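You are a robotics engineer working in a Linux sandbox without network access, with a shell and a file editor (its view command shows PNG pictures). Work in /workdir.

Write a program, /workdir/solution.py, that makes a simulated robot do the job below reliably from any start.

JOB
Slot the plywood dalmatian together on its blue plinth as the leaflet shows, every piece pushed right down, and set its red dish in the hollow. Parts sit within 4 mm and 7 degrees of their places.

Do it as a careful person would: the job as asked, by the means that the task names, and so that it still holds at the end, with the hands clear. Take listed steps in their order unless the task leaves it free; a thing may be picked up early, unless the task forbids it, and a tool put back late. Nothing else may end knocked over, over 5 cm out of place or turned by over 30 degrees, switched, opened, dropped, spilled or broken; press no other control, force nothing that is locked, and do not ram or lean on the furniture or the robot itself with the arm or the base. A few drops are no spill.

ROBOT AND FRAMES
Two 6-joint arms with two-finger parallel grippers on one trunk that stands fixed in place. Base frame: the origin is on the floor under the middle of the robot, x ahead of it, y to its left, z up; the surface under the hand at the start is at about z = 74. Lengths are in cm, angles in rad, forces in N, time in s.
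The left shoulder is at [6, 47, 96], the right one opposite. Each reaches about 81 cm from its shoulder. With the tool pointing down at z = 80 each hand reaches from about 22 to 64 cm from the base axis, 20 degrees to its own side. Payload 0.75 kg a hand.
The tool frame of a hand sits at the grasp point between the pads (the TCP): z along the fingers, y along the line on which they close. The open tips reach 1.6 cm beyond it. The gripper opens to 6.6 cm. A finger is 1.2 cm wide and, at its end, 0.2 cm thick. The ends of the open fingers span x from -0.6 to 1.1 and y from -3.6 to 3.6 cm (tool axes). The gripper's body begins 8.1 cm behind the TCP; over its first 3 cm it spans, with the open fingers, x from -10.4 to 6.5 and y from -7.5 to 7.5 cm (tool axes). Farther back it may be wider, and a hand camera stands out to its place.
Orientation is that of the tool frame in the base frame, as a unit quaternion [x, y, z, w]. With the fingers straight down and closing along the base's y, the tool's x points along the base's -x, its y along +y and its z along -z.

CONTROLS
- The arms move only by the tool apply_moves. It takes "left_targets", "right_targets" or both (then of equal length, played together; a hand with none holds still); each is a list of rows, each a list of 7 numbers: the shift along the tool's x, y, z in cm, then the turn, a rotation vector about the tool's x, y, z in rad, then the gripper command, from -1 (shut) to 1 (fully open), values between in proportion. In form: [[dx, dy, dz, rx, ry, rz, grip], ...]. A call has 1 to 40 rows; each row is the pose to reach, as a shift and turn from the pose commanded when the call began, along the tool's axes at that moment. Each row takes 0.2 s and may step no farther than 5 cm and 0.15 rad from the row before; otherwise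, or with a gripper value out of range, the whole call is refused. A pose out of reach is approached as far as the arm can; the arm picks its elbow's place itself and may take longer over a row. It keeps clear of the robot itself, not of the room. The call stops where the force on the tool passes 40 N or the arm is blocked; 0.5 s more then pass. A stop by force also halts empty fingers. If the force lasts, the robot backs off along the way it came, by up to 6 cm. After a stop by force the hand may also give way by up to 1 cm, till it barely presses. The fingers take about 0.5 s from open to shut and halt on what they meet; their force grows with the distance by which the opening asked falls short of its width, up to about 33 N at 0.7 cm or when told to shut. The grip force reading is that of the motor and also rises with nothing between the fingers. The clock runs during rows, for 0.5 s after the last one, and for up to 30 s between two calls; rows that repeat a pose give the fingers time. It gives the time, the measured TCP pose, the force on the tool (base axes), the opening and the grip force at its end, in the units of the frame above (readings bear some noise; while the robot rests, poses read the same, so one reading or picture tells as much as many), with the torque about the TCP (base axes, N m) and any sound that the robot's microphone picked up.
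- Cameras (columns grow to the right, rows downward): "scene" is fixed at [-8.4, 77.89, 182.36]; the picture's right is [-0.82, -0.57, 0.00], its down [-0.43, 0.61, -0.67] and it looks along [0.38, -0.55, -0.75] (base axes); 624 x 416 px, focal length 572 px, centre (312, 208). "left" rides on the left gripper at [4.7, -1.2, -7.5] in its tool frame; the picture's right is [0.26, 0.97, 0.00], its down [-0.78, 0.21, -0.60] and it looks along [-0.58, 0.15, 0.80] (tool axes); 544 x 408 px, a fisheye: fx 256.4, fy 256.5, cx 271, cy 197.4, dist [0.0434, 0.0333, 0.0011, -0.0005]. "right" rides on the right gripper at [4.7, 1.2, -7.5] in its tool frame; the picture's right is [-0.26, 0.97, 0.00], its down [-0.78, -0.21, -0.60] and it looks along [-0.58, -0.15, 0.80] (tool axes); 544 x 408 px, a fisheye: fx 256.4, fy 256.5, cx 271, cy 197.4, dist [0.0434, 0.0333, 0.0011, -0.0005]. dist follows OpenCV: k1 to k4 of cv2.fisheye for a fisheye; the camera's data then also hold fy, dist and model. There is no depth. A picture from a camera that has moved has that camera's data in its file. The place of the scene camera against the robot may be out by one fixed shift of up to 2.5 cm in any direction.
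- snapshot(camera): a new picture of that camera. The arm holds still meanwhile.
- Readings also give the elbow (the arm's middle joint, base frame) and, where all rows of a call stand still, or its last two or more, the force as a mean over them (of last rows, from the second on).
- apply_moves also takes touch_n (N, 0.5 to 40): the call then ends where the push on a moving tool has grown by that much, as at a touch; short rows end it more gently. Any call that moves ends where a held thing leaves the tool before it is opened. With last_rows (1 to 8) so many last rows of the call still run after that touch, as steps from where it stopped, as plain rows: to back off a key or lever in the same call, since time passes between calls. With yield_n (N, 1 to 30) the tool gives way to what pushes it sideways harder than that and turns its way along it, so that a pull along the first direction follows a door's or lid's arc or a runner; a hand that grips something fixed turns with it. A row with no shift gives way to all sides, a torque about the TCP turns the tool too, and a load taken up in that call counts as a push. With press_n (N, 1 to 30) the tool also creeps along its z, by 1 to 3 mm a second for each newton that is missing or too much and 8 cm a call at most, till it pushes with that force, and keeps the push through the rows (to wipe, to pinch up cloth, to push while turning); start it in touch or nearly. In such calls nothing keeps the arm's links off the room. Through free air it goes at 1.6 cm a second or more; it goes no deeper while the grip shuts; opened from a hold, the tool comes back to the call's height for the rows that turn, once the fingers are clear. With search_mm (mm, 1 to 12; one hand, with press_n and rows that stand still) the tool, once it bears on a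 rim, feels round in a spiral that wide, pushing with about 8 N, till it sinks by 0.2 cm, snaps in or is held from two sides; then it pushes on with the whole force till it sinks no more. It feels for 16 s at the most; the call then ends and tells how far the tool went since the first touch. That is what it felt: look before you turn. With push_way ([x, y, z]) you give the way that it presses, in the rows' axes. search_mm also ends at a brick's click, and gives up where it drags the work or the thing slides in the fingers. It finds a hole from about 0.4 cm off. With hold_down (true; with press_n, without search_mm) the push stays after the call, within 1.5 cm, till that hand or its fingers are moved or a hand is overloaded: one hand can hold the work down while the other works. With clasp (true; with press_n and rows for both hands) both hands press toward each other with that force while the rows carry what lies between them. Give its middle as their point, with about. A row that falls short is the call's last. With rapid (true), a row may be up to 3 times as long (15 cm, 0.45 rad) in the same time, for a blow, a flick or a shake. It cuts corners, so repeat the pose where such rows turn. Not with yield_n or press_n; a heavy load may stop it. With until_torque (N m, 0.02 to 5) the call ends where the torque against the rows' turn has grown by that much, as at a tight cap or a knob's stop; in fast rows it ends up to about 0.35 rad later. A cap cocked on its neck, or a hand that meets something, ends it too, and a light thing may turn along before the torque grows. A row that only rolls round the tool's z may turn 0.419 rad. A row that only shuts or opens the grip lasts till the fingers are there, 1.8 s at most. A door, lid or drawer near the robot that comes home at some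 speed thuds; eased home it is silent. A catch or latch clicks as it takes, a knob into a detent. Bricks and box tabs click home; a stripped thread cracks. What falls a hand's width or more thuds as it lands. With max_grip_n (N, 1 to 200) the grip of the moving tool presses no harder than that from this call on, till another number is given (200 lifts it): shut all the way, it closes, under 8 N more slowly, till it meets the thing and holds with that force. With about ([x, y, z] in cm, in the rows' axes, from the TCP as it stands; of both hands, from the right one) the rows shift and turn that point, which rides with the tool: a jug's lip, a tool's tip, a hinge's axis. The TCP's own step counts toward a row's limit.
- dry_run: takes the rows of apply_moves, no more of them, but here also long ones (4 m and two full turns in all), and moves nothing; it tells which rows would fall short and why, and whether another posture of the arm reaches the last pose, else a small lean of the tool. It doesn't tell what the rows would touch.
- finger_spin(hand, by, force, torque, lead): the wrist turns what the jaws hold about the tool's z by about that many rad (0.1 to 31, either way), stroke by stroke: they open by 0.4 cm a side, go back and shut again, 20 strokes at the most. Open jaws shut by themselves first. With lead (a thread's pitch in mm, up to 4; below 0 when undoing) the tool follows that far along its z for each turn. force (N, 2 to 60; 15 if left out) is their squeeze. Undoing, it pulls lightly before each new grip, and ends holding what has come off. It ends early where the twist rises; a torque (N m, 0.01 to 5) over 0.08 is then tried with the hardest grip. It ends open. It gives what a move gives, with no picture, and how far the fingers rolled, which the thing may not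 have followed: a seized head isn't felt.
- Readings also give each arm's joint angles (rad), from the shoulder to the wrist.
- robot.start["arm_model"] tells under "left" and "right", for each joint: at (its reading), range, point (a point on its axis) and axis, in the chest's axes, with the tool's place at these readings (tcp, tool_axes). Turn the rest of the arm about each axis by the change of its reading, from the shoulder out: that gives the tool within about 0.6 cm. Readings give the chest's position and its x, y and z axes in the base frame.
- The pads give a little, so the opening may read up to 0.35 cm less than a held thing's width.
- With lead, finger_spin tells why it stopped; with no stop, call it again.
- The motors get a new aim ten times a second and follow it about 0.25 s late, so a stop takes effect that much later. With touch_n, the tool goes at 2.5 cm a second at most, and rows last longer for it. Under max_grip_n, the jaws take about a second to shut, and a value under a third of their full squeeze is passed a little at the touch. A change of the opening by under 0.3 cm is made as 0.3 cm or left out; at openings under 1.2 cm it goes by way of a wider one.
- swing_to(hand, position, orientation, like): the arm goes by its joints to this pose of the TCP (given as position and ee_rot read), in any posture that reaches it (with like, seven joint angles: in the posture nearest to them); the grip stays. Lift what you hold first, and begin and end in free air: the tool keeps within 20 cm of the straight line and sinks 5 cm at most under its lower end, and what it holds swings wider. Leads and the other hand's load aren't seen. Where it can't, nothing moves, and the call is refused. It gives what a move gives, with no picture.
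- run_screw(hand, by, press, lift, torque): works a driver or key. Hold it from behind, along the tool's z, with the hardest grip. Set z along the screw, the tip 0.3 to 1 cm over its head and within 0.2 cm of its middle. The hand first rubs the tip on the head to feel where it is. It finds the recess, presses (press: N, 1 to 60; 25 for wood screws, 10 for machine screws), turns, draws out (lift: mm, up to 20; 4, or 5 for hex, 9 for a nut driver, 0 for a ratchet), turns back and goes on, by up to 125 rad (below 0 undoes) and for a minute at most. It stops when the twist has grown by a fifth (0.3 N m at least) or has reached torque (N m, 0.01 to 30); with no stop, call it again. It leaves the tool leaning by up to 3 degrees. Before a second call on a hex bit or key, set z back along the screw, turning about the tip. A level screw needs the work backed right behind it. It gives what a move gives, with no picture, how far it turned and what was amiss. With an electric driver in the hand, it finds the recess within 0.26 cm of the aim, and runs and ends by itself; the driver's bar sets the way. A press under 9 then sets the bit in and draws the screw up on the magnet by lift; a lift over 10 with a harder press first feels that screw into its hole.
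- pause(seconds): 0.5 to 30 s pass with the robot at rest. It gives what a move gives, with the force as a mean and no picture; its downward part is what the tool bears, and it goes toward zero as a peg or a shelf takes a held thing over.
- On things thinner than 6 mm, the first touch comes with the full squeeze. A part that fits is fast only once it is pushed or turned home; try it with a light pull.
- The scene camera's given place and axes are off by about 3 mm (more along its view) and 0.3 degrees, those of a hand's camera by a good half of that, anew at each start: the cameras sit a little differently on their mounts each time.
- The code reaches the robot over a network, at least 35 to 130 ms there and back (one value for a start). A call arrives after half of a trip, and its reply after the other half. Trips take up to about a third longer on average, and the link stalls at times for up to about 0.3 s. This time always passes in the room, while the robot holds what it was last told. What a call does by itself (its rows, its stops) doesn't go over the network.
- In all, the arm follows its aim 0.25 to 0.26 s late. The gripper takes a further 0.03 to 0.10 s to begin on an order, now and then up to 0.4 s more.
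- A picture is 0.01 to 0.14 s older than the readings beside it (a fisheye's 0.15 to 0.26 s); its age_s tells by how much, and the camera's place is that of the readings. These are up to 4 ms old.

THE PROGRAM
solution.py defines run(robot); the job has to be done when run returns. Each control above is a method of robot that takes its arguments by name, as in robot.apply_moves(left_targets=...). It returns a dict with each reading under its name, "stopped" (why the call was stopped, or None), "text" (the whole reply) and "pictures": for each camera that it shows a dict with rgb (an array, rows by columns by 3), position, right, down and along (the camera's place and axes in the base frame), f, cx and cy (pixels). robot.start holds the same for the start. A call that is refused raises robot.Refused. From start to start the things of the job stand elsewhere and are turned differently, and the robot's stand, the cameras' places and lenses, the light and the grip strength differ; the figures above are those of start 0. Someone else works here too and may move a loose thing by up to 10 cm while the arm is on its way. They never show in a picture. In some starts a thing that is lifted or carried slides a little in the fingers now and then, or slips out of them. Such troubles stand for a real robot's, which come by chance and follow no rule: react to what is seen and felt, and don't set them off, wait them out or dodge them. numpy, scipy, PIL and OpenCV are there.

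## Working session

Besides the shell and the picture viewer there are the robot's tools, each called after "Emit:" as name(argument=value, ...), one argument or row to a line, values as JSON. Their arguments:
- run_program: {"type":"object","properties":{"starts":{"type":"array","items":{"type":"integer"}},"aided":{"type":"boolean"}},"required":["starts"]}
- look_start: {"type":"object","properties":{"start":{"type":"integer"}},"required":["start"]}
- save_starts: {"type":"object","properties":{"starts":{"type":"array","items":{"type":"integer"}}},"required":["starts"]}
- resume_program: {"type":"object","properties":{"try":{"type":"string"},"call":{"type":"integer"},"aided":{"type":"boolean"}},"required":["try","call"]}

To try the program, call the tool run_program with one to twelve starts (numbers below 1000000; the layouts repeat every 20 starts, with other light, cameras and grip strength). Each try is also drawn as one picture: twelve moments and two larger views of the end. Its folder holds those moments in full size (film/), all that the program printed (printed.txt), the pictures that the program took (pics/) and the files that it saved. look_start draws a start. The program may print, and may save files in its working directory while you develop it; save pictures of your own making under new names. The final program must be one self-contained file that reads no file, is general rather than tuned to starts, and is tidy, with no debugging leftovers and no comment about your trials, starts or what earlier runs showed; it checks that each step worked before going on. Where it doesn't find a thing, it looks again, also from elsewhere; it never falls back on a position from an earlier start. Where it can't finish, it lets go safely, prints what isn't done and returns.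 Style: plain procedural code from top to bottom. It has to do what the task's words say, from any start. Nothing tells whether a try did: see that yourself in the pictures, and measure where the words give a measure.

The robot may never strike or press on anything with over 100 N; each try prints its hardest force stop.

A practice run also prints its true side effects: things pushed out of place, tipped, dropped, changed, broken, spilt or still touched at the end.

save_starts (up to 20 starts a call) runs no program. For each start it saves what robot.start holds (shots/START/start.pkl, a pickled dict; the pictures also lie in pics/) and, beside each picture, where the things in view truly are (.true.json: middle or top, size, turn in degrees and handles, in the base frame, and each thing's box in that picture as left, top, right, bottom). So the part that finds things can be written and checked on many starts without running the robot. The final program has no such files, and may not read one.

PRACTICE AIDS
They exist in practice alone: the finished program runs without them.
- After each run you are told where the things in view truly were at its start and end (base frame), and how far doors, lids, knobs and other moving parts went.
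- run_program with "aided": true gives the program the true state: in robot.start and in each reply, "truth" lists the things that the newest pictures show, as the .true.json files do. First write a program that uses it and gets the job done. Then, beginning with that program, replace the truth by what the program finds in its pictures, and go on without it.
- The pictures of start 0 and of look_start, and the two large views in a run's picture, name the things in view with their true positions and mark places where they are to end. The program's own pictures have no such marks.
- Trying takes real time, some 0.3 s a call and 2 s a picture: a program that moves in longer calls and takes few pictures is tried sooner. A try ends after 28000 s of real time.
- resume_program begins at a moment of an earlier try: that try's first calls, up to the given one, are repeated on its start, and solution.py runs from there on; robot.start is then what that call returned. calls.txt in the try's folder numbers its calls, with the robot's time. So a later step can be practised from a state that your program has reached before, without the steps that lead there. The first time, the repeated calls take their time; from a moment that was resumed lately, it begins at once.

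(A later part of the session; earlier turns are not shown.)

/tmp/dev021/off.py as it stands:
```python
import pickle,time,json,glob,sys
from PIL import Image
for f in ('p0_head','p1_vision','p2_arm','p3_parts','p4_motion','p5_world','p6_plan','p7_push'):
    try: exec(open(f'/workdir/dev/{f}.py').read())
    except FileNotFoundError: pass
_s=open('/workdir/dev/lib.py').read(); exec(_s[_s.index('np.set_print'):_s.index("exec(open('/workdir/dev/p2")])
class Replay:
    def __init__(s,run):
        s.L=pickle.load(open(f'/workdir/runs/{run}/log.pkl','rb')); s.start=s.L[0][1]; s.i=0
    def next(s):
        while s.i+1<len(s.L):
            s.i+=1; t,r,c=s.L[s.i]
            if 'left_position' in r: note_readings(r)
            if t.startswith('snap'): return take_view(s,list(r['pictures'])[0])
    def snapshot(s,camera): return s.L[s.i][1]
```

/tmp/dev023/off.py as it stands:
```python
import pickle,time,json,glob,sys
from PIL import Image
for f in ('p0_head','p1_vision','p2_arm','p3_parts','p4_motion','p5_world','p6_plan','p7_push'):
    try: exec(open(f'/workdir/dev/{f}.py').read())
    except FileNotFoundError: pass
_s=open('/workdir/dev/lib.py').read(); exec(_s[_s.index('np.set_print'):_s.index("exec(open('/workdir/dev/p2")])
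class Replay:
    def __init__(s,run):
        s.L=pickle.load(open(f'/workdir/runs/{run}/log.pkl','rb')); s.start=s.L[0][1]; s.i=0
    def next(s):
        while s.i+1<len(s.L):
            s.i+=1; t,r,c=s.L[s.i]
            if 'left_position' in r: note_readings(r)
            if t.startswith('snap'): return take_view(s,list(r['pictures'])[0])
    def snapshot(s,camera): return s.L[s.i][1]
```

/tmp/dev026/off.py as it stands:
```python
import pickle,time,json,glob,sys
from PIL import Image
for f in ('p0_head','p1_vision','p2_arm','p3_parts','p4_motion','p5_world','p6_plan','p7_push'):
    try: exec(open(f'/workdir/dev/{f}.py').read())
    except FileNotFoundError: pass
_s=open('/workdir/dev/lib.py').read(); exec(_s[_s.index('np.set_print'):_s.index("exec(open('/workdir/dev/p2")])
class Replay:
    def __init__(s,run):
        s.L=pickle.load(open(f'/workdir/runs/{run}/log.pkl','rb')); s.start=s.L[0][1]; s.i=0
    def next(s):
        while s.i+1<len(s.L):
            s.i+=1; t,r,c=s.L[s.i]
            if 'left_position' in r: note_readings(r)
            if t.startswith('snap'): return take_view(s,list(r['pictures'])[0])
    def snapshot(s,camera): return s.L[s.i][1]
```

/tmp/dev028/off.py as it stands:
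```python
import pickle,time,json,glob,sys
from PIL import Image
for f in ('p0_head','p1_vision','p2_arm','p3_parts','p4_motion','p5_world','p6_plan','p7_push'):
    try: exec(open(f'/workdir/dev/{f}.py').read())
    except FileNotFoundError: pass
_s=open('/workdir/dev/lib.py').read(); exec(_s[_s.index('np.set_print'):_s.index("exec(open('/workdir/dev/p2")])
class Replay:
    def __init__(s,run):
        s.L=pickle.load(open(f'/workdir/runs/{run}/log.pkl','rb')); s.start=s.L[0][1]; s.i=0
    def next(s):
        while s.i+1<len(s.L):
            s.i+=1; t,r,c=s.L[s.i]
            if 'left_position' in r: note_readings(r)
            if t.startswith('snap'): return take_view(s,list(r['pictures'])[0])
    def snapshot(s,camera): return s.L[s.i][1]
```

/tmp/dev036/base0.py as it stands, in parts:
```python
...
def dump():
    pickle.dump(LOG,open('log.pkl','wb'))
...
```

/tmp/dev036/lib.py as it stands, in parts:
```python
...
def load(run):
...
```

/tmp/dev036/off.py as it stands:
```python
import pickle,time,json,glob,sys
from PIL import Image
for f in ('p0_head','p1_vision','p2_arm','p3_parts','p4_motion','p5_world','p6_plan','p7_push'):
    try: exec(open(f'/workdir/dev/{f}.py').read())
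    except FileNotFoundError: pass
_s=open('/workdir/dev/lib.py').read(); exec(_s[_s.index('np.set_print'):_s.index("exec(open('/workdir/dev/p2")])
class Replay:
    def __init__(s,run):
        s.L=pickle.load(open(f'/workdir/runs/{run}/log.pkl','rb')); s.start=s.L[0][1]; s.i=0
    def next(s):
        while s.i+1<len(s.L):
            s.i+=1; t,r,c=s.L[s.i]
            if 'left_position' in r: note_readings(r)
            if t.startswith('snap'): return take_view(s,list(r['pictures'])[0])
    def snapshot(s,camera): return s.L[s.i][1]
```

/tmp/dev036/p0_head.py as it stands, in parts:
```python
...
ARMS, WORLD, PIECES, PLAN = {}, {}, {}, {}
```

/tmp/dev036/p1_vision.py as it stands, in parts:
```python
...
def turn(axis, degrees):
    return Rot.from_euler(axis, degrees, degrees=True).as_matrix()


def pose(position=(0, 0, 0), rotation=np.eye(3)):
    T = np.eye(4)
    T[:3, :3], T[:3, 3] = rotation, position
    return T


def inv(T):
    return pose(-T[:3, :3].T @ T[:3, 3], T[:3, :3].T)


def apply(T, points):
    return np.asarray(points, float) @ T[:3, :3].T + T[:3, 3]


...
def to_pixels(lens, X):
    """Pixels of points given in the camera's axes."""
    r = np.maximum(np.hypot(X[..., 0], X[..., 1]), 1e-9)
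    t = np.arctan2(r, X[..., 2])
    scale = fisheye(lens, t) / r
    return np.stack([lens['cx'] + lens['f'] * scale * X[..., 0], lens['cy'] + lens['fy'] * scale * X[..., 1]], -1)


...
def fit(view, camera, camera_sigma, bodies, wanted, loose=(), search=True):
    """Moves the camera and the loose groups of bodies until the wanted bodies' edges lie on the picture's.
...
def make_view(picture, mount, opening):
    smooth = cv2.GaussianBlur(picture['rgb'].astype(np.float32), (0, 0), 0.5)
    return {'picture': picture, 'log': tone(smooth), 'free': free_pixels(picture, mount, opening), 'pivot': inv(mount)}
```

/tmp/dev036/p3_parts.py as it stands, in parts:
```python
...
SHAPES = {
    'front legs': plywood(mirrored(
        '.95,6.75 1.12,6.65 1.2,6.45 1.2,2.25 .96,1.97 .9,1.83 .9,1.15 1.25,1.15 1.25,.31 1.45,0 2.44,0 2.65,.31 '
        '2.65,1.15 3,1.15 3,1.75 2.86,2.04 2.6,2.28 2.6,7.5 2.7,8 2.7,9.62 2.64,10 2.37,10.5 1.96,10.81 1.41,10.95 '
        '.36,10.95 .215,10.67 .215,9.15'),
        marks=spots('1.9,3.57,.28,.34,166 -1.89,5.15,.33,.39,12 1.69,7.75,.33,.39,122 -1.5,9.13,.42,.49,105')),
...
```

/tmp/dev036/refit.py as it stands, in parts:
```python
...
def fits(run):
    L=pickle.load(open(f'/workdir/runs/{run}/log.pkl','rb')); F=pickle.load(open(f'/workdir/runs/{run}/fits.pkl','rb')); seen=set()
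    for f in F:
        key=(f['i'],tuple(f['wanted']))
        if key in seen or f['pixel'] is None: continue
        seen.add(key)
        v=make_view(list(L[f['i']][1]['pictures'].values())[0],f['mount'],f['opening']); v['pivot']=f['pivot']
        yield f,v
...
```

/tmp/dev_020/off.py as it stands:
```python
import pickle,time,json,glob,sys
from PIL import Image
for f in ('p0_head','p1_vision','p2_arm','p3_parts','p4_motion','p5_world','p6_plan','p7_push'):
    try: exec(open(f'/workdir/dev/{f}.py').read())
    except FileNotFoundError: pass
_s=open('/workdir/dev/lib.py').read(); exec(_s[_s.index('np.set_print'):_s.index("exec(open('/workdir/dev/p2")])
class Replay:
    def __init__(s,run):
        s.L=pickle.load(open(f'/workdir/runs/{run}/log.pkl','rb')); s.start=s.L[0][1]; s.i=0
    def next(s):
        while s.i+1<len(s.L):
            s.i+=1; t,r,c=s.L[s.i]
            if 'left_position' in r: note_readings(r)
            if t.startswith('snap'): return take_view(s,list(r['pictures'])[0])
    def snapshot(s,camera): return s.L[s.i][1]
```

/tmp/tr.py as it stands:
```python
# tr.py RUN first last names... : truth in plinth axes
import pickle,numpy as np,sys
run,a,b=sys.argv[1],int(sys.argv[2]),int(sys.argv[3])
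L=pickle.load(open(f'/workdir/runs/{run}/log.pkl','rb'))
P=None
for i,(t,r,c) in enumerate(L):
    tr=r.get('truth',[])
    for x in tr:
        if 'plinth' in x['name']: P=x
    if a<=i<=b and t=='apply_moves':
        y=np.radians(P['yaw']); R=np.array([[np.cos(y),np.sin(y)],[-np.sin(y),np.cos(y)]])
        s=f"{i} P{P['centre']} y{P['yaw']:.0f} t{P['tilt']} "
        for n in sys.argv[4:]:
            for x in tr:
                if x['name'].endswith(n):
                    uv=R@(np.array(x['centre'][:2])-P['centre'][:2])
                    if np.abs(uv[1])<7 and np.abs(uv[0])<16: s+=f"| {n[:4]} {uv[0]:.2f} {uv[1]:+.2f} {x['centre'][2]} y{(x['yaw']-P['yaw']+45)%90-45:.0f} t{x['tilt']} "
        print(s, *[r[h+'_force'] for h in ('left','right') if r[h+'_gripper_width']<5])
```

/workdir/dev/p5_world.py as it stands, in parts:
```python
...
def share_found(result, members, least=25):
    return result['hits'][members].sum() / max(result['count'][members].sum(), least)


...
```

```bash
cd /workdir && sed -n 174,266p runs/037_start118/debug.txt | cut -c1-120 | grep -v "^down\|settled"; python3 /tmp/tr.py 037_start118 230 310 backbone "large rib" | awk 'NR%3==1' | cut -c1-190
```

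```text
##### large rib b 225
===== large rib b (25, 18.5, array([1.74, 5.74, 0.  ])) 462.80 226
rack #228 [572/688] 0.94 False
at grip [ 0.13  0.02  0.04 -0.25  0.05 -0.11]
opening 0.29
  held #232 [48/60] 0 0.80 [-0.05  0.02 -0.02  0.19  0.02 -0.44]
  held #235 [51/58] 0.04 0.85 [ 0.62 -0.22 -0.09  0.27 -0.05  7.28]
  dog #235 [1106/1162] [[ 0.05 -0.01 -0.01]] [[0.   0.41 6.79]] [0.97]
  held #237 [53/60] 0 0.88 [ 0.66 -0.24 -0.09  0.19  0.05  7.51]
  dog #237 [1191/1251] [[ 0.07 -0.03  0.  ]] [[0.06 0.13 4.88]] [0.98]
MISS 3.56
  held #243 [49/55] 0 0.89 [ 0.64 -0.24 -0.08  0.1   0.09  7.49]
  dog #243 [1211/1269] [[ 0.14 -0.02 -0.01]] [[ 0.09 -0.06  3.94]] [0.97]
  held #246 [46/57] 0 0.81 [ 0.63 -0.24 -0.09  0.08  0.13  7.42]
MISS 3.60
  held #248 [47/54] 0 0.87 [ 0.62 -0.24 -0.07  0.03  0.2   7.38]
  dog #248 [1200/1250] [[ 0.21 -0.   -0.02]] [[ 0.18 -0.01  4.02]] [0.98]
  held #251 [46/57] 0 0.80 [ 0.62 -0.25 -0.08  0.06  0.2   7.35]
MISS 3.60
  held #253 [51/57] 0 0.90 [ 0.64 -0.27 -0.08  0.08  0.22  7.51]
  dog #253 [1229/1290] [[ 0.12 -0.06  0.01]] [[0.36 0.18 3.93]] [0.97]
  held #256 [57/61] 0.04 0.89 [ 0.89 -0.34 -0.08  0.04  0.38 10.25]
  dog #256 [1260/1306] [[ 0.09 -0.07  0.02]] [[0.39 0.25 3.19]] [0.98]
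MISS 2.62
  held #262 [46/53] 0 0.87 [ 0.91 -0.35 -0.08  0.09  0.37 10.36]
  dog #262 [1143/1246] [[ 0.06 -0.16  0.03]] [[0.15 0.34 2.91]] [0.97]
MISS 2.97
  held #268 [49/54] 0 0.91 [ 0.93 -0.37 -0.09  0.13  0.39 10.53]
   refit dish 0.18 1 0.76 [ 0.18  0.04 -0.24  0.82  3.91 -0.  ]
  dog #268 [1031/1231] [[ 0.   -0.23  0.03]] [[-0.09  0.37  3.06]] [0.96]
  held #275 [43/52] 0.02 0.80 [ 0.03 -0.01 -0.05  0.05 -0.12  0.23]
MISS 3.09
  held #277 [39/55] 0 0.70 [ 0.05 -0.03 -0.05 -0.09 -0.1   0.52]
   refit dish 0.02 1 0.95 [-0.21 -0.06  0.11 -0.09 -3.84 -0.  ]
  dog #277 [1018/1178] [[ 0.19 -0.07 -0.05]] [[ 0.12 -1.33  3.65]] [0.96]
  held #282 [39/50] 0 0.79 [ 0.07 -0.04 -0.03 -0.3  -0.06  0.77]
MISS 3.06
  held #285 [55/59] 0.10 0.84 [ 0.54 -0.44 -0.07 -0.33 -0.01  4.94]
  dog #285 [1140/1256] [[0.17 0.01 0.  ]] [[ 0.1  -0.    2.66]] [0.98]
  held #290 [57/59] 0 0.97 [ 0.56 -0.46 -0.07 -0.34  0.05  5.06]
  held #292 [59/61] 0 0.97 [ 0.56 -0.46 -0.07 -0.35  0.12  5.11]
  dog #292 [1262/1306] [[ 0.07 -0.02 -0.02]] [[0.46 0.26 2.56]] [0.98]
MISS 2.51
  held #297 [54/55] 0 0.98 [ 0.55 -0.47 -0.06 -0.33  0.15  5.14]
  dog #297 [1230/1283] [[ 0.05 -0.07  0.01]] [[0.01 0.17 2.75]] [0.98]
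  held #301 [55/61] 0 0.90 [ 0.55 -0.47 -0.06 -0.29  0.15  5.2 ]
  dog #301 [1131/1233] [[ 0.2  -0.13  0.01]] [[0.15 0.11 2.12]] [0.96]
press [[ 0.1  -0.35  0.5 ]] [-2.7, 5.1, 11.8]
  held #307 [55/63] 0 0.88 [ 0.58 -0.49 -0.08 -0.12  0.06  5.33]
   refit backbone 0.54 1 0.78 [ 0.06  0.03  0.21  0.29  2.33 -0.23]
  AMISS backbone #307 0.78 [0.3  0.08 0.34 0.05 3.74 0.02]
   refit large rib a 0.42 1 0.66 [-0.01  0.05  0.04 -0.19  0.82  0.01]
  AMISS large rib a #307 0.66 [-0.12  0.06  0.27 -0.38  0.89 -0.03]
  RECEIVER AMISS #307
BESIDE
  held #311 [50/58] 0.02 0.85 [-0.01  0.    0.   -0.16  0.08  0.02]
230 P[34.2, -0.3, 75.4] y4 t0 | back -0.40 +0.03 86.0 y0 t0 | larg -4.11 -0.01 84.8 y0 t0  [2.4, -1.3, 4.0] [0.2, 0.5, -0.2]
234 P[34.2, -0.3, 75.4] y4 t0 | back -0.40 +0.03 86.0 y0 t0 | larg -4.11 -0.01 84.8 y0 t0 | larg -1.99 +0.24 90.9 y0 t10  [0.3, -0.7, 2.2] [-0.4, 0.5, 0.5]
239 P[34.2, -0.3, 75.4] y4 t0 | back -0.20 +0.01 86.0 y0 t0 | larg -4.01 -0.02 84.8 y0 t0 | larg -1.83 -0.37 88.9 y1 t2  [0.5, -1.0, 2.3] [1.0, 0.5, -0.2]
242 P[34.2, -0.3, 75.4] y4 t0 | back -0.31 -0.08 86.0 y0 t0 | larg -4.01 -0.02 84.8 y0 t0 | larg -1.83 -0.37 88.1 y1 t1  [1.3, 0.0, 2.2] [-0.1, 0.3, -0.2]
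247 P[34.2, -0.3, 75.4] y4 t0 | back -0.20 +0.01 86.0 y-1 t0 | larg -4.00 +0.08 84.8 y0 t0 | larg -1.72 -0.28 88.2 y0 t1  [1.2, 0.4, 2.1] [0.6, -0.4, 0.4]
252 P[34.2, -0.3, 75.4] y4 t0 | back -0.31 -0.18 86.0 y0 t1 | larg -4.12 -0.11 84.8 y1 t1 | larg -1.62 -0.19 88.1 y0 t1  [0.2, -1.3, 3.0] [-0.5, -0.4, 0.1]
257 P[34.2, -0.3, 75.4] y4 t0 | back -0.23 -0.39 86.1 y1 t1 | larg -4.04 -0.42 84.9 y1 t1 | larg -1.53 -0.39 87.8 y1 t0  [0.3, -1.4, 2.9] [-0.4, 0.7, -0.4]
260 P[34.2, -0.3, 75.4] y4 t0 | back -0.24 -0.58 86.1 y0 t0 | larg -4.05 -0.62 85.0 y1 t0 | larg -1.64 -0.59 87.0 y1 t1  [0.2, 1.5, 5.7] [-0.3, 0.9, -0.4]
264 P[34.2, -0.3, 75.4] y4 t0 | back -0.48 -1.07 86.3 y0 t4 | larg -4.28 -1.00 85.1 y0 t4 | larg -2.07 -0.96 86.9 y0 t1  [-0.8, 2.9, 2.1] [-0.4, 0.2, -0.5]
267 P[34.2, -0.3, 75.4] y4 t0 | back -0.50 -1.37 86.3 y1 t7 | larg -4.20 -1.31 85.2 y1 t7 | larg -2.09 -1.26 87.8 y0 t0  [1.1, -0.8, 2.8] [-0.2, 1.0, -0.7]
271 P[34.2, -0.3, 75.4] y4 t0 | back -0.21 -0.09 86.0 y0 t0 | larg -4.01 -0.02 84.8 y0 t0 | larg -1.85 -2.08 88.0 y0 t4  [0.4, -0.1, 2.4] [-0.7, -0.1, 0.4]
274 P[34.2, -0.3, 75.4] y4 t0 | back -0.10 +0.01 86.0 y0 t1 | larg -3.91 -0.03 84.8 y0 t1 | larg -1.68 -2.49 87.3 y1 t3  [1.6, -2.5, 7.7] [0.1, -0.5, 1.0]
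279 P[34.2, -0.3, 75.4] y4 t0 | back -0.06 +0.51 86.1 y-2 t2 | larg -3.87 +0.57 84.9 y-2 t2 | larg -1.60 +0.01 87.5 y0 t9  [0.0, -1.3, 2.2] [-0.3, 0.7, 0.5]
283 P[34.2, -0.3, 75.4] y4 t0 | back -0.11 -0.09 86.0 y0 t2 | larg -3.91 -0.03 84.8 y0 t2 | larg -1.63 -0.39 87.0 y0 t8  [-2.1, 0.6, 7.9] [0.0, -0.3, -0.6]
287 P[34.2, -0.3, 75.4] y4 t0 | back -0.01 -0.10 86.0 y0 t1 | larg -3.82 -0.13 84.8 y0 t1 | larg -1.50 +0.00 88.1 y0 t2  [0.2, -1.3, 2.9] [0.4, 0.5, -0.5]
291 P[34.2, -0.3, 75.4] y4 t0 | back -0.30 +0.02 86.0 y0 t1 | larg -4.11 -0.01 84.8 y0 t1 | larg -1.40 -0.00 87.0 y1 t2  [1.0, -0.2, 2.3] [-0.6, 0.9, 0.1]
295 P[34.2, -0.3, 75.4] y4 t0 | back -0.34 -0.58 86.1 y1 t1 | larg -4.15 -0.61 85.0 y1 t1 | larg -1.65 -0.69 86.9 y0 t1  [0.2, 1.9, 10.5] [0.6, 0.2, 0.2]
299 P[34.2, -0.3, 75.4] y4 t0 | back -0.23 -0.48 86.1 y1 t2 | larg -4.04 -0.42 84.9 y1 t2 | larg -1.74 -0.58 87.3 y0 t3  [0.5, -0.4, 1.6] [-1.2, 0.2, -0.8]
303 P[34.2, -0.3, 75.4] y4 t0 | back 0.16 -0.61 86.2 y2 t3 | larg -3.65 -0.65 85.1 y1 t3 | larg -1.45 -0.70 86.1 y0 t4  [-1.6, 1.3, 2.8] [-0.8, 0.1, 0.7]
306 P[34.2, -0.3, 75.4] y4 t0 | back 0.23 -1.02 86.2 y3 t3 | larg -3.58 -1.05 85.0 y2 t3 | larg -1.37 -1.01 85.0 y-1 t3  [-2.7, 5.1, 11.8] [0.9, 0.2, -0.5]
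```

```bash
cd /workdir && python3 - <<'EOF'
import pickle
L=pickle.load(open('/workdir/runs/037_start125/log.pkl','rb'))
for t in L[291][1]['truth']:
    if 'small' in t['name']: print(t)
EOF
cat > /tmp/sl.py <<'EOF'
# collects held views with true pose relative to the camera
exec(open('/workdir/dev/off.py').read())
import os,re
TN={'front legs':'front legs','hind legs':'hind legs','backbone':'backbone','large rib':'large rib','small rib':'small rib','collar':'red collar','rump':'rump','tail':'dog tail','head':'dog head','bone':'plywood bone','ears':'black ears'}
out=[]
for d in sorted(glob.glob('/workdir/runs/028_start*')+glob.glob('/workdir/runs/037_start*')+glob.glob('/workdir/runs/026_start*')):
    if not os.path.exists(d+'/fits.pkl'): continue
    L=pickle.load(open(d+'/log.pkl','rb')); F=pickle.load(open(d+'/fits.pkl','rb'))
    byi={}
    for f in F: byi.setdefault(f['i'],[]).append(f)
    grasped=None; episode=0; last=-1; P=None
    for i in sorted(byi):
        fs=byi[i]; f=fs[0]; hand=f['hand']
        held=len(f['wanted'])==1 and not f['sigma'].any() and len(f['loose'])==1 and f['opening']<0.6 and f['bodies'][f['wanted'][0]][0] in TN
        if not held: continue
        k=f['wanted'][0]; kind=f['bodies'][k][0]
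        if any(L[j][1].get(hand+'_gripper_width',0)>1 for j in range(max(last,0),i) if L[j][0]=='apply_moves') or grasped is None or grasped[0]!=kind:
            grasped=(kind,inv(f['camera'])@f['bodies'][k][1]); episode+=1; first=i
        last=i
        reg=[g for g in fs if g['sigma'].any() and g['bodies'][g['wanted'][0]][0]=='plinth']
        item=dict(run=os.path.basename(d),i=i,episode=episode,kind=kind,hand=hand,grasped=f['mount']@grasped[1],before=f['mount']@inv(f['camera'])@f['bodies'][k][1],f={x:f[x] for x in ('camera','bodies','mount','opening')},k=k,pic=L[i][1]['pictures'][hand])
        tr=L[i][1].get('truth',[]); Ps=[t for t in tr if 'plinth' in t['name']]
        if reg and Ps:
            g=reg[-1]; cam=inv(g['bodies'][g['wanted'][0]][1])@g['out']; P=Ps[0]
            TP=pose(P['centre'],turn('z',P['yaw'])); tool=TP@cam@inv(f['mount'])
            sh=SHAPES[kind]; mid=(sh['low']+sh['high'])/2; pred=apply(tool@item['grasped'],mid)
            c=[t for t in tr if t['name']==TN[kind]]
            if c and g['hits'].sum()>0.7*g['count'].sum() and P['tilt']==0:
                t=min(c,key=lambda t:np.linalg.norm(pred-t['centre']))
                item.update(tool=tool,centre=np.array(t['centre']),tilt=t['tilt'],yaw=t['yaw'],truth=t)
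        out.append(item)
    print(d[-12:],len(out),flush=True)
pickle.dump(out,open('/tmp/held.pkl','wb'))
EOF
python3 /tmp/sl.py | tail -1; ls -la /tmp/held.pkl; free -g | head -2
```

```text
{'name': 'small rib', 'centre': [39.6, -2.5, 85.2], 'size': [4.2, 0.4, 4.4], 'yaw': 116.0, 'tilt': 0, 'foot_top_z': [83.0, 87.4]}
{'name': 'small rib', 'centre': [41.3, -1.2, 90.2], 'size': [4.2, 0.4, 4.4], 'yaw': 117.0, 'tilt': 2, 'foot_top_z': [87.9, 92.5]}
037_start139 3124
-rw-r--r-- 1 agent agent 1691052069 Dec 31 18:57 /tmp/held.pkl
               total        used        free      shared  buff/cache   available
Mem:               3           0           3           0           0           3
```

```bash
cd /workdir && cat > /tmp/sl2.py <<'EOF'
exec(open('/workdir/dev/off.py').read())
H=pickle.load(open('/tmp/held.pkl','rb'))
for it in H:
    p=it['pic']; X=apply(inv(it['f']['mount'])@it['before'],SHAPES[it['kind']]['points']); px=to_pixels(p,X[X[:,2]>0.5])
    x0,y0=np.maximum(px.min(0)-45,0).astype(int); x1,y1=(px.max(0)+45).astype(int)
    it['crop']=(x0,y0,p['rgb'][y0:min(y1,300),x0:x1].copy()); it['pic']={k:v for k,v in p.items() if k!='rgb'}
pickle.dump(H,open('/tmp/held2.pkl','wb'))
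EOF
python3 /tmp/sl2.py; rm /tmp/held.pkl; ls -la /tmp/held2.pkl; cat > /tmp/sl3.py <<'EOF'
exec(open('/workdir/dev/off.py').read())
H=pickle.load(open('/tmp/held2.pkl','rb'))
PINCH=pose((0.4,0,0.8))
E={}
for it in H: E.setdefault((it['run'],it['episode']),[]).append(it)
n=0
for key,its in E.items():
    rows=[]
    for it in its:
        if 'tool' not in it: continue
        sh=SHAPES[it['kind']]; mid=(sh['low']+sh['high'])/2
        T=it['tool']@it['grasped']; 
        side=np.sign(it['grasped'][1,2])  # piece w along tool y
        # signed in-plane tilt about tool y
        ty=it['tool'][:3,1]; up=np.array([0,0,1.])
        def tilt(T): return np.degrees(np.arcsin(np.cross(up,T[:3,1])@ty))
        p=tilt(T); est=tilt(it['tool']@its[min(its.index(it)+1,len(its)-1)]['before'])-p if True else 0
        r=min([it['tilt']-p,-it['tilt']-p],key=lambda r:abs(r-est))
        S=it['tool']@PINCH@pose(rotation=turn('y',r))@inv(PINCH)@it['grasped']
        d=it['centre']-apply(S,mid); dt=it['tool'][:3,:3].T@d
        h=np.cross(ty,up); 
        rows.append([it['i'],r,est,dt[0],dt[2],d@h,d[2],np.degrees(np.arccos(-it['tool'][2,2]))])
    if len(rows)<2: continue
    n+=1
    m=np.median(np.array(rows)[:3],0); m2=np.median(np.array(rows)[-2:],0)
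    if max(abs(m[1]),abs(m2[1]))>2.5 or max(np.hypot(*m[3:5]),np.hypot(*m2[3:5]))>0.28:
        print(key[0][:3],key[0][9:],its[0]['kind'].ljust(10),int(m[0]),f"rot {m[1]:5.1f} est {m[2]:5.1f} tool x {m[3]:5.2f} z {m[4]:5.2f} | h {m[5]:5.2f} up {m[6]:5.2f} tilt {m[7]:.0f} || rot {m2[1]:5.1f} x {m2[3]:5.2f} z {m2[4]:5.2f}")
print(n)
EOF
python3 - <<'EOF'
import re
s=open('/tmp/sl3.py').read().replace("its.index(it)","[id(x) for x in its].index(id(it))"); open('/tmp/sl3.py','w').write(s)
EOF
python3 /tmp/sl3.py
```

```text
Traceback (most recent call last):
  File "/tmp/sl2.py", line 2, in <module>
    H=pickle.load(open('/tmp/held.pkl','rb'))
EOFError: Ran out of input
ls: cannot access '/tmp/held2.pkl': No such file or directory
Traceback (most recent call last):
  File "/tmp/sl3.py", line 2, in <module>
    H=pickle.load(open('/tmp/held2.pkl','rb'))
                  ~~~~^^^^^^^^^^^^^^^^^^^^^^^
FileNotFoundError: [Errno 2] No such file or directory: '/tmp/held2.pkl'
```

```bash
cd /workdir && python3 - <<'EOF'
s=open('/tmp/sl.py').read()
s=s.replace("        out.append(item)\n","""        p=item['pic']; X=apply(inv(f['mount'])@item['before'],SHAPES[kind]['points']); px=to_pixels(p,X[X[:,2]>0.5])
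        x0,y0=np.maximum(px.min(0)-35,0).astype(int); x1,y1=(px.max(0)+35).astype(int)
        item['crop']=(x0,y0,p['rgb'][y0:min(y1,260),x0:x1].copy()); item['pic']={a:v for a,v in p.items() if a!='rgb'}
        out.append(item)
""").replace("/tmp/held.pkl","/tmp/held2.pkl")
open('/tmp/sl.py','w').write(s)
EOF
python3 /tmp/sl.py | tail -1; ls -la /tmp/held2.pkl; python3 /tmp/sl3.py; df -h /workdir | tail -1
```

```text
037_start139 3124
-rw-r--r-- 1 agent agent 335439592 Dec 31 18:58 /tmp/held2.pkl
026 11 bone       511 rot   0.4 est   0.7 tool x  0.15 z -0.33 | h -0.30 up  0.10 tilt 50 || rot   1.5 x  0.03 z -0.33
026 12 hind legs  212 rot   0.2 est   0.0 tool x  0.15 z -0.40 | h -0.30 up  0.30 tilt 25 || rot   0.2 x  0.15 z -0.40
026 12 large rib  324 rot  -0.7 est   0.1 tool x  0.04 z -0.18 | h -0.11 up  0.14 tilt 25 || rot   0.7 x  0.09 z -0.29
026 13 backbone   210 rot  -0.2 est   0.5 tool x  0.07 z -0.26 | h -0.16 up  0.21 tilt 21 || rot   1.2 x  0.05 z -0.29
026 13 head       545 rot  -1.0 est  -1.0 tool x  0.07 z -0.28 | h -0.16 up  0.25 tilt 19 || rot   1.1 x  0.11 z -0.29
026 14 front legs 115 rot   0.1 est   0.1 tool x  0.04 z -0.34 | h -0.18 up  0.28 tilt 25 || rot   0.5 x  0.05 z -0.34
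026 14 backbone   164 rot  -0.4 est  -0.1 tool x -0.05 z -0.10 | h  0.01 up  0.11 tilt 15 || rot   7.9 x -0.19 z -0.13
026 15 backbone   213 rot   1.2 est   0.9 tool x  0.04 z -0.03 | h -0.05 up  0.02 tilt 16 || rot  -5.3 x -0.00 z -0.06
026 16 rump       463 rot   0.2 est   0.1 tool x  0.18 z -0.23 | h -0.26 up  0.12 tilt 26 || rot  -0.1 x  0.16 z -0.18
026 18 ears       525 rot  -0.2 est   0.3 tool x  0.01 z -0.05 | h -0.03 up  0.04 tilt 25 || rot  44.7 x -2.09 z -1.88
026 19 backbone   300 rot  -2.9 est  -0.6 tool x -0.03 z  0.06 | h  0.04 up -0.04 tilt 12 || rot  -1.7 x -0.00 z  0.04
026 19 ears       617 rot   2.4 est   0.6 tool x -0.04 z  0.50 | h  0.25 up -0.43 tilt 25 || rot   2.4 x -0.09 z  0.58
028 100 hind legs  169 rot  -1.3 est  -1.0 tool x  0.11 z  0.41 | h  0.07 up -0.41 tilt 25 || rot  -0.2 x  0.14 z  0.36
028 100 small rib  326 rot   4.6 est   3.9 tool x  0.23 z  0.71 | h  0.12 up -0.73 tilt 28 || rot   3.2 x  0.26 z  0.69
028 100 collar     426 rot   3.2 est   2.3 tool x  0.20 z  0.75 | h  0.16 up -0.76 tilt 27 || rot   1.8 x  0.22 z  0.76
028 101 backbone   207 rot  -0.8 est  -0.1 tool x -0.01 z -0.02 | h  0.00 up  0.02 tilt 15 || rot  -2.5 x  0.07 z  0.01
028 103 hind legs  118 rot  -1.6 est  -0.9 tool x  0.11 z  0.34 | h  0.04 up -0.36 tilt 24 || rot  -2.2 x  0.28 z  0.28
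028 103 ears       478 rot   4.6 est   1.4 tool x  0.07 z  0.11 | h -0.02 up -0.13 tilt 25 || rot   2.8 x  0.07 z  0.16
028 104 ears       502 rot   2.9 est   0.8 tool x -0.04 z  0.19 | h  0.13 up -0.16 tilt 25 || rot   1.7 x -0.11 z  0.18
028 106 hind legs  162 rot  -0.1 est   0.1 tool x -0.05 z  0.01 | h  0.03 up  0.01 tilt 26 || rot   1.9 x  0.46 z  0.54
028 106 large rib  284 rot   4.6 est   4.2 tool x  0.28 z  0.30 | h -0.12 up -0.40 tilt 26 || rot   4.5 x  0.17 z  0.25
028 106 ears       500 rot   6.0 est   2.6 tool x  0.11 z  0.19 | h  0.05 up -0.22 tilt 27 || rot   0.4 x  0.12 z  0.37
028 108 backbone   136 rot   0.6 est  -0.1 tool x  0.02 z -0.36 | h -0.14 up  0.34 tilt 20 || rot -13.2 x  0.23 z -0.31
028 108 head       470 rot  -0.8 est  -0.0 tool x -0.05 z -0.32 | h -0.09 up  0.31 tilt 25 || rot  -0.2 x -0.03 z -0.33
028 109 backbone   159 rot   0.2 est   0.1 tool x -0.06 z -0.47 | h -0.11 up  0.44 tilt 20 || rot   2.4 x -0.01 z -0.48
028 109 head       430 rot   0.1 est  -0.3 tool x -0.02 z -0.29 | h -0.10 up  0.23 tilt 20 || rot   0.0 x  0.06 z -0.30
028 110 backbone   146 rot  -0.0 est   0.4 tool x  0.10 z -0.29 | h -0.17 up  0.24 tilt 16 || rot  -0.2 x -0.03 z -0.27
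028 112 backbone   247 rot  -0.7 est  -0.0 tool x  0.26 z -0.17 | h -0.31 up  0.04 tilt 25 || rot   1.4 x  0.11 z  0.34
028 112 large rib  350 rot  11.5 est  11.6 tool x -0.13 z  0.47 | h  0.39 up -0.31 tilt 37 || rot  11.3 x -0.21 z  0.56
028 112 rump       556 rot   2.5 est   1.1 tool x -0.02 z  0.08 | h  0.05 up -0.04 tilt 35 || rot   2.9 x -0.06 z  0.08
028 112 bone       664 rot  -0.1 est   0.6 tool x  0.04 z  0.32 | h  0.22 up -0.23 tilt 51 || rot   0.7 x  0.06 z  0.32
028 118 small rib  483 rot   4.3 est   1.3 tool x  0.05 z  0.20 | h  0.05 up -0.19 tilt 26 || rot   2.9 x -0.08 z  0.22
037 107 front legs 113 rot  -0.2 est   0.4 tool x  0.24 z  0.26 | h -0.10 up -0.35 tilt 26 || rot   0.4 x  0.24 z  0.29
037 118 front legs 124 rot   0.5 est   0.3 tool x  0.20 z  0.33 | h -0.04 up -0.40 tilt 25 || rot   0.1 x  0.29 z  0.28
037 118 large rib  237 rot   9.0 est   7.5 tool x  0.11 z  0.75 | h  0.29 up -0.70 tilt 31 || rot   6.6 x -0.08 z  0.76
037 118 small rib  466 rot   1.4 est   4.1 tool x  0.05 z  0.13 | h  0.01 up -0.14 tilt 28 || rot   4.5 x  0.04 z  0.09
037 120 small rib  345 rot   4.6 est   1.8 tool x  0.07 z -0.08 | h -0.11 up  0.06 tilt 27 || rot   1.4 x  0.15 z -0.07
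037 120 rump       405 rot   3.0 est   0.4 tool x  0.11 z  0.25 | h  0.00 up -0.28 tilt 25 || rot  -2.0 x  0.16 z  0.26
037 125 front legs 83 rot   3.4 est   3.7 tool x  0.21 z  0.48 | h  0.04 up -0.53 tilt 28 || rot   3.6 x  0.40 z  0.37
037 125 large rib  173 rot   3.2 est   3.5 tool x -0.01 z  0.07 | h  0.03 up -0.03 tilt 27 || rot   3.0 x -0.11 z  0.12
037 125 small rib  293 rot  16.5 est   9.4 tool x -0.18 z  0.31 | h  0.30 up -0.16 tilt 33 || rot   0.9 x  0.27 z  0.50
037 125 bone       548 rot  -0.0 est   0.4 tool x  0.26 z -0.15 | h -0.30 up  0.03 tilt 25 || rot  -0.2 x  0.26 z -0.16
037 125 ears       597 rot   0.1 est   0.0 tool x -0.22 z  0.23 | h  0.30 up -0.12 tilt 25 || rot   0.1 x -0.22 z  0.23
037 131 tail       473 rot  -0.9 est  -0.1 tool x  0.26 z -0.20 | h -0.31 up  0.05 tilt 25 || rot  -1.8 x  0.31 z -0.21
037 131 tail       499 rot  -1.2 est   0.1 tool x  0.22 z  0.27 | h -0.08 up -0.34 tilt 25 || rot  -1.2 x  0.22 z  0.27
037 132 tail       581 rot  -0.2 est  -0.1 tool x -0.15 z  0.35 | h  0.29 up -0.25 tilt 26 || rot  -0.2 x -0.15 z  0.35
037 133 hind legs  157 rot   0.5 est   0.6 tool x  0.24 z  0.47 | h -0.03 up -0.51 tilt 25 || rot   1.7 x  0.24 z  0.46
037 133 backbone   226 rot  -0.6 est  -0.3 tool x  0.19 z -0.31 | h -0.29 up  0.23 tilt 20 || rot   9.3 x  0.02 z -0.44
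037 133 small rib  389 rot   1.8 est   2.5 tool x  0.01 z  0.19 | h  0.07 up -0.17 tilt 27 || rot   2.6 x -0.08 z  0.25
037 133 small rib  423 rot   5.1 est   0.2 tool x  0.15 z  0.45 | h  0.06 up -0.47 tilt 26 || rot   3.8 x  0.33 z  0.34
037 133 head       603 rot  -0.6 est  -0.5 tool x  0.12 z -0.25 | h -0.22 up  0.17 tilt 20 || rot   0.1 x  0.19 z -0.25
037 134 bone       585 rot   4.5 est   2.2 tool x  0.04 z -0.16 | h -0.11 up  0.13 tilt 27 || rot   2.1 x  0.06 z -0.07
037 137 backbone   301 rot  -0.9 est  -0.5 tool x  0.01 z -0.06 | h -0.03 up  0.05 tilt 15 || rot  -3.9 x  0.09 z -0.06
037 137 head       611 rot  -4.5 est  -3.9 tool x  0.19 z  0.18 | h -0.14 up -0.23 tilt 12 || rot  -3.3 x  0.10 z  0.17
037 137 ears       663 rot   7.9 est   8.1 tool x  0.46 z  0.52 | h  0.23 up -0.65 tilt 58 || rot   9.0 x  0.38 z  0.52
037 139 backbone   172 rot   0.0 est   0.5 tool x  0.13 z -0.18 | h -0.14 up  0.16 tilt 13 || rot  10.5 x -0.03 z -0.18
037 139 large rib  238 rot   2.6 est   2.1 tool x -0.03 z  0.06 | h  0.05 up -0.04 tilt 26 || rot  -0.9 x  0.07 z  0.05
037 139 small rib  389 rot  -2.4 est  -1.5 tool x  0.29 z  0.32 | h -0.14 up -0.41 tilt 25 || rot  -3.3 x  0.29 z  0.32
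485
/dev/vda        252G   16G   66G  19% /
```

```bash
cd /workdir && cat > /tmp/hb.py <<'EOF'
# benchmark of see_held: hb.py variant.py out.pkl [all]
import os; os.environ['OMP_NUM_THREADS']='1'; os.environ['OPENBLAS_NUM_THREADS']='1'
exec(open('/workdir/dev/off.py').read())
from multiprocessing import Pool
cv2.setNumThreads(1)
def DEBUG(*a): pass
PINCH=pose((0.4,0,0.8))
exec(open(sys.argv[1]).read())
H=pickle.load(open('/tmp/held2.pkl','rb'))
E={}
for it in H: E.setdefault((it['run'],it['episode']),[]).append(it)
def truth_off(it,P):
    sh=SHAPES[it['kind']]; mid=(sh['low']+sh['high'])/2; T=it['tool']@P
    ty=it['tool'][:3,1]; up=np.array([0,0,1.]); h=np.cross(ty,up); d=it['centre']-apply(T,mid)
    p=np.degrees(np.arcsin(np.cross(up,T[:3,1])@ty))
    return d@h,d[2],it['tilt']-abs(p)
def slid(its):
    o=np.array([truth_off(it,it['grasped']) for it in its if 'tool' in it])
    return len(o)>1 and (np.percentile(o[:,1],30)<-0.25 or np.percentile(np.abs(o[:,2]),70)>2.5)
keys=[k for k in E if sum('tool' in it for it in E[k])>1]
S=[k for k in keys if slid(E[k])]; N=[k for k in keys if k not in S][::1 if len(sys.argv)>3 else 4]
WORLD.update(front=0,back=np.inf)
def one(key):
    its=E[key]; piece={'pose':its[0]['grasped'],'grasped':its[0]['grasped']}; rows=[]
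    for it in its[:7]:
        f=it['f']; rgb=np.zeros((408,544,3),np.uint8); x0,y0,c=it['crop']; rgb[y0:y0+c.shape[0],x0:x0+c.shape[1]]=c
        view=make_view(dict(it['pic'],rgb=rgb),f['mount'],f['opening']); m=np.zeros((408,544),bool); m[y0:y0+c.shape[0],x0:x0+c.shape[1]]=True; view['free']&=m
        info=held_fit(view,it['kind'],piece,[(SHAPES[n],T) for n,T in f['bodies']],it['k'],f['camera']@inv(f['mount']),f['camera'])
        if 'tool' in it: rows.append((it['i'],*truth_off(it,piece['pose']),*truth_off(it,piece['grasped']),*info))
    return key,its[0]['kind'],np.array(rows)
R=Pool(2).map(one,S+N,1); pickle.dump((R,len(S)),open(sys.argv[2],'wb'))
for name,part in (('slid',R[:len(S)]),('still',R[len(S):])):
    a=np.abs(np.concatenate([r[2][1:5] for r in part if r[2].ndim==2 and len(r[2])>1]))
    print(name,len(part),len(a),'lateral',np.percentile(a[:,1],[50,80,90,97]),'>0.25:',round((a[:,1]>0.25).mean(),3),'vertical',np.percentile(a[:,2],[50,90,97]),'rot',np.percentile(a[:,3],[50,90,97]),'| grasped lateral',np.percentile(a[:,4],[50,90]))
EOF
cat > /tmp/v0.py <<'EOF'
SLIDES = [('pose', 0, 0.1, 1.5, 0), ('grasped', 0, 0.1, 1.5, 0.02), ('pose', 0, 0.1, 6, 0.04), ('pose', 0, 0.3, 6, 0.1),
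          ('pose', 0, 0.8, 12, 0.16), ('grasped', -40, 0.5, 7.5, 0.16), ('grasped', 40, 0.5, 7.5, 0.16)]
def held_fit(view,name,piece,bodies,k,tool,camera):
    best=(0,None,-1)
    for n,(start, swing, cm, degrees, handicap) in enumerate(SLIDES):
        if best[0] > (0.3 if swing else 0.95 - handicap):
            break
        bodies[k] = (bodies[k][0], tool @ PINCH @ pose(rotation=turn('y', swing)) @ inv(PINCH) @ piece[start])
        sigma = np.r_[cm, 0.1, cm, np.radians([2 if name == 'dish' else 0.5, degrees, 0.5])]
        result = fit(view, camera, np.zeros(6), bodies, [k], [(tool @ PINCH, [k], sigma)], degrees > 2)
        best = max(best, (share_found(result, [k], 12) - handicap, result, n), key=lambda item: item[0])
    if best[0] > 0.5:
        piece['pose'] = inv(tool) @ best[1]['bodies'][k][1]
    return best[0],best[2]
EOF
cat > /tmp/v1.py <<'EOF'
# start, sunk, swing, level cm, upright cm, degrees, handicap
SLIDES = [('pose', 0, 0, 0.1, 0.1, 1.5, 0), ('grasped', 0, 0, 0.1, 0.1, 1.5, 0.02),
          ('grasped', 0.35, 0, 0.08, 0.2, 2, 0.03), ('grasped', 0.7, 0, 0.08, 0.2, 2, 0.04),
          ('pose', 0, 0, 0.1, 0.1, 6, 0.08), ('pose', 0, 0, 0.15, 0.5, 6, 0.12),
          ('pose', 0, 0, 0.8, 0.8, 12, 0.18), ('grasped', 0, -40, 0.5, 0.5, 7.5, 0.18), ('grasped', 0, 40, 0.5, 0.5, 7.5, 0.18)]
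def held_fit(view,name,piece,bodies,k,tool,camera):
    best=(0,None,-1)
    level = tool @ PINCH @ pose(rotation=turn('y', np.degrees(np.arctan2(-tool[2, 0], -tool[2, 2]))))
    assert abs(level[2,0])<1e-3
    for n,(start, sunk, swing, across, down, degrees, handicap) in enumerate(SLIDES):
        if best[0] > (0.3 if swing else 0.97 - handicap):
            break
        bodies[k] = (bodies[k][0], level @ pose((0, 0, sunk), turn('y', swing)) @ inv(level) @ tool @ piece[start])
        sigma = np.r_[across, 0.1, down, np.radians([2 if name == 'dish' else 0.5, degrees, 0.5])]
        result = fit(view, camera, np.zeros(6), bodies, [k], [(level, [k], sigma)], degrees > 2)
        best = max(best, (share_found(result, [k], 12) - handicap, result, n), key=lambda item: item[0])
    if best[0] > 0.5:
        piece['pose'] = inv(tool) @ best[1]['bodies'][k][1]
    return best[0],best[2]
EOF
time python3 /tmp/hb.py /tmp/v0.py /tmp/h0.pkl; time python3 /tmp/hb.py /tmp/v1.py /tmp/h1.pkl
```

```text
slid 34 99 lateral [0.15 0.29 0.36 0.43] >0.25: 0.293 vertical [0.24 0.4  0.58] rot [0.74 2.87 7.15] | grasped lateral [0.1  0.22]
still 113 333 lateral [0.06 0.14 0.18 0.24] >0.25: 0.021 vertical [0.05 0.15 0.21] rot [0.62 1.15 1.91] | grasped lateral [0.06 0.17]
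slid 34 99 lateral [0.1  0.19 0.21 0.38] >0.25: 0.081 vertical [0.09 0.29 0.4 ] rot [0.95 2.86 4.68] | grasped lateral [0.1  0.22]
still 113 333 lateral [0.06 0.14 0.18 0.25] >0.25: 0.027 vertical [0.06 0.17 0.25] rot [0.63 1.22 1.91] | grasped lateral [0.06 0.17]
real	0m52.143s
user	1m30.079s
sys	0m5.692s

real	1m3.599s
user	1m53.126s
sys	0m5.048s
```

```bash
cd /workdir && cat > /tmp/hv.py <<'EOF'
import pickle,sys,numpy as np
np.set_printoptions(precision=2,suppress=True,linewidth=200)
R,n=pickle.load(open(sys.argv[1],'rb'))
for j,(key,kind,a) in enumerate(R):
    if a.ndim<2 or len(a)<2: continue
    b=a[1:5]
    if np.abs(b[:,1]).max()>0.24 or np.abs(b[:,2]).max()>0.3 or np.abs(b[:,3]).max()>3:
        print('S' if j<n else ' ',key[0][:3],key[0][9:],kind,int(a[0,0]),' | '.join(f"{r[1]:.2f} {r[2]:.2f} {r[3]:.0f} ({r[4]:.2f} {r[5]:.2f} {r[6]:.0f}) {r[7]:.2f}/{int(r[8])}" for r in a[1:4]))
EOF
python3 /tmp/hv.py /tmp/h1.pkl
```

```text
S 026 18 ears 523 0.02 0.10 1 (-0.03 0.05 0) 0.95/0 | 0.03 0.04 0 (-0.00 0.02 0) 0.90/1 | 0.07 0.11 0 (0.03 0.08 0) 0.84/0
S 026 19 ears 615 0.20 -0.14 3 (0.21 -0.52 3) 0.94/0 | 0.22 -0.20 2 (0.24 -0.58 2) 0.97/0 | 0.18 -0.50 2 (0.15 -0.53 1) 0.93/1
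S 028 103 hind legs 116 0.07 -0.37 1 (0.06 -0.41 0) 0.93/0 | 0.09 -0.25 1 (0.10 -0.31 0) 0.92/0 | 0.05 -0.27 -0 (0.07 -0.34 -1) 0.94/0
S 028 103 ears 476 0.06 -0.06 -1 (-0.08 -0.26 4) 0.96/0 | -0.10 0.12 3 (-0.11 -0.23 3) 0.89/2 | 0.05 0.03 -1 (0.06 -0.29 -1) 0.99/0
S 028 106 hind legs 160 0.06 -0.06 -0 (0.03 0.01 -0) 0.94/0 | -0.08 -0.79 2 (-0.11 -0.73 2) 0.18/4 | -0.09 0.00 0 (-0.24 -0.75 2) 0.95/3
S 028 108 backbone 134 -0.20 0.27 1 (-0.14 0.34 1) 0.93/0 | -0.26 0.24 1 (-0.21 0.31 1) 0.92/0
S 028 112 large rib 348 0.38 -0.39 -3 (0.11 -0.74 -12) 1.00/0 | 0.29 -0.31 -2 (0.04 -0.67 -11) 0.98/0 | 0.48 -0.33 -3 (0.25 -0.70 -11) 0.98/0
S 037 118 large rib 235 0.23 -0.02 -2 (0.16 -0.88 -4) 0.90/3 | 0.15 -0.07 -5 (0.10 -0.93 -7) 0.89/0 | 0.12 -0.05 -5 (0.08 -0.92 -7) 0.92/0
S 037 120 rump 403 -0.05 0.39 3 (0.02 -0.28 3) 0.91/0 | -0.07 -0.08 1 (-0.01 -0.28 2) 0.90/2 | -0.04 -0.04 0 (0.02 -0.23 2) 0.90/2
S 037 125 large rib 171 -0.09 0.21 -1 (-0.07 -0.14 -1) 0.88/0 | -0.04 0.20 -2 (-0.02 -0.16 -2) 0.95/0 | -0.01 0.19 -3 (0.03 -0.16 -3) 0.95/0
S 037 131 tail 498 -0.39 -0.53 -2 (-0.11 -0.34 2) 0.92/4
S 037 133 small rib 421 -0.01 0.20 5 (-0.05 -0.58 5) 0.90/0 | -0.01 0.16 5 (-0.05 -0.63 4) 0.96/0 | 0.03 0.18 -4 (0.06 -0.60 -4) 0.94/0
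S 037 139 backbone 170 -0.33 0.00 0 (-0.14 -0.01 -0) 0.93/0
  026 11 bone 509 -0.29 0.24 -1 (-0.36 0.11 -0) 0.95/0 | -0.20 0.27 1 (-0.29 0.13 1) 0.90/0 | -0.20 0.25 1 (-0.30 0.10 0) 0.87/0
  026 29 bone 445 -0.21 0.17 1 (-0.22 0.16 1) 0.89/0 | -0.22 0.13 1 (-0.23 0.12 1) 0.89/0 | -0.25 0.24 1 (-0.24 0.25 1) 0.98/0
  028 101 rump 425 -0.11 0.06 0 (-0.13 0.07 0) 0.96/0 | -0.15 -0.01 0 (-0.18 0.00 1) 0.97/0 | -0.24 0.09 -0 (-0.27 0.12 -0) 0.98/0
  028 110 backbone 144 -0.27 0.12 0 (-0.17 0.21 0) 0.98/0
  037 120 front legs 138 -0.02 0.41 -1 (0.07 0.13 -0) 0.82/2 | -0.09 0.32 -1 (0.03 0.05 -0) 0.80/0
  037 125 collar 423 -0.19 -0.03 -1 (-0.17 -0.01 -1) 0.66/0 | -0.25 -0.07 1 (-0.24 -0.05 1) 0.61/0 | -0.25 0.09 1 (-0.23 0.11 1) 0.69/0
  037 125 bone 546 -0.31 0.18 -1 (-0.26 0.03 -0) 0.65/0 | -0.35 0.18 -0 (-0.30 0.03 -0) 0.62/0 | -0.34 0.21 -0 (-0.30 0.05 -0) 0.65/0
  037 132 large rib 280 -0.22 0.27 -2 (-0.15 0.00 -1) 0.94/0 | -0.28 0.22 -2 (-0.18 -0.02 -1) 0.96/0 | -0.18 0.26 -3 (-0.07 0.02 -2) 0.99/0
  037 132 tail 580 0.29 -0.24 -0 (0.28 -0.26 0) 1.00/0
  037 134 small rib 359 -0.10 0.14 -4 (0.07 0.01 1) 0.83/4 | -0.08 0.16 -3 (0.08 0.02 -0) 0.96/0 | -0.03 0.10 -5 (0.14 -0.02 1) 0.97/0
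  037 135 hind legs 163 -0.15 0.43 -1 (-0.07 0.15 -0) 0.89/0 | -0.14 0.49 1 (-0.09 0.20 1) 0.89/0 | -0.13 0.45 -2 (-0.01 0.19 -1) 0.92/0
  037 139 large rib 279 -0.00 0.03 2 (-0.00 0.02 2) 0.93/0 | -0.25 0.06 1 (-0.25 0.07 1) 0.88/1 | -0.05 0.01 -0 (-0.02 0.03 0) 0.91/0
```

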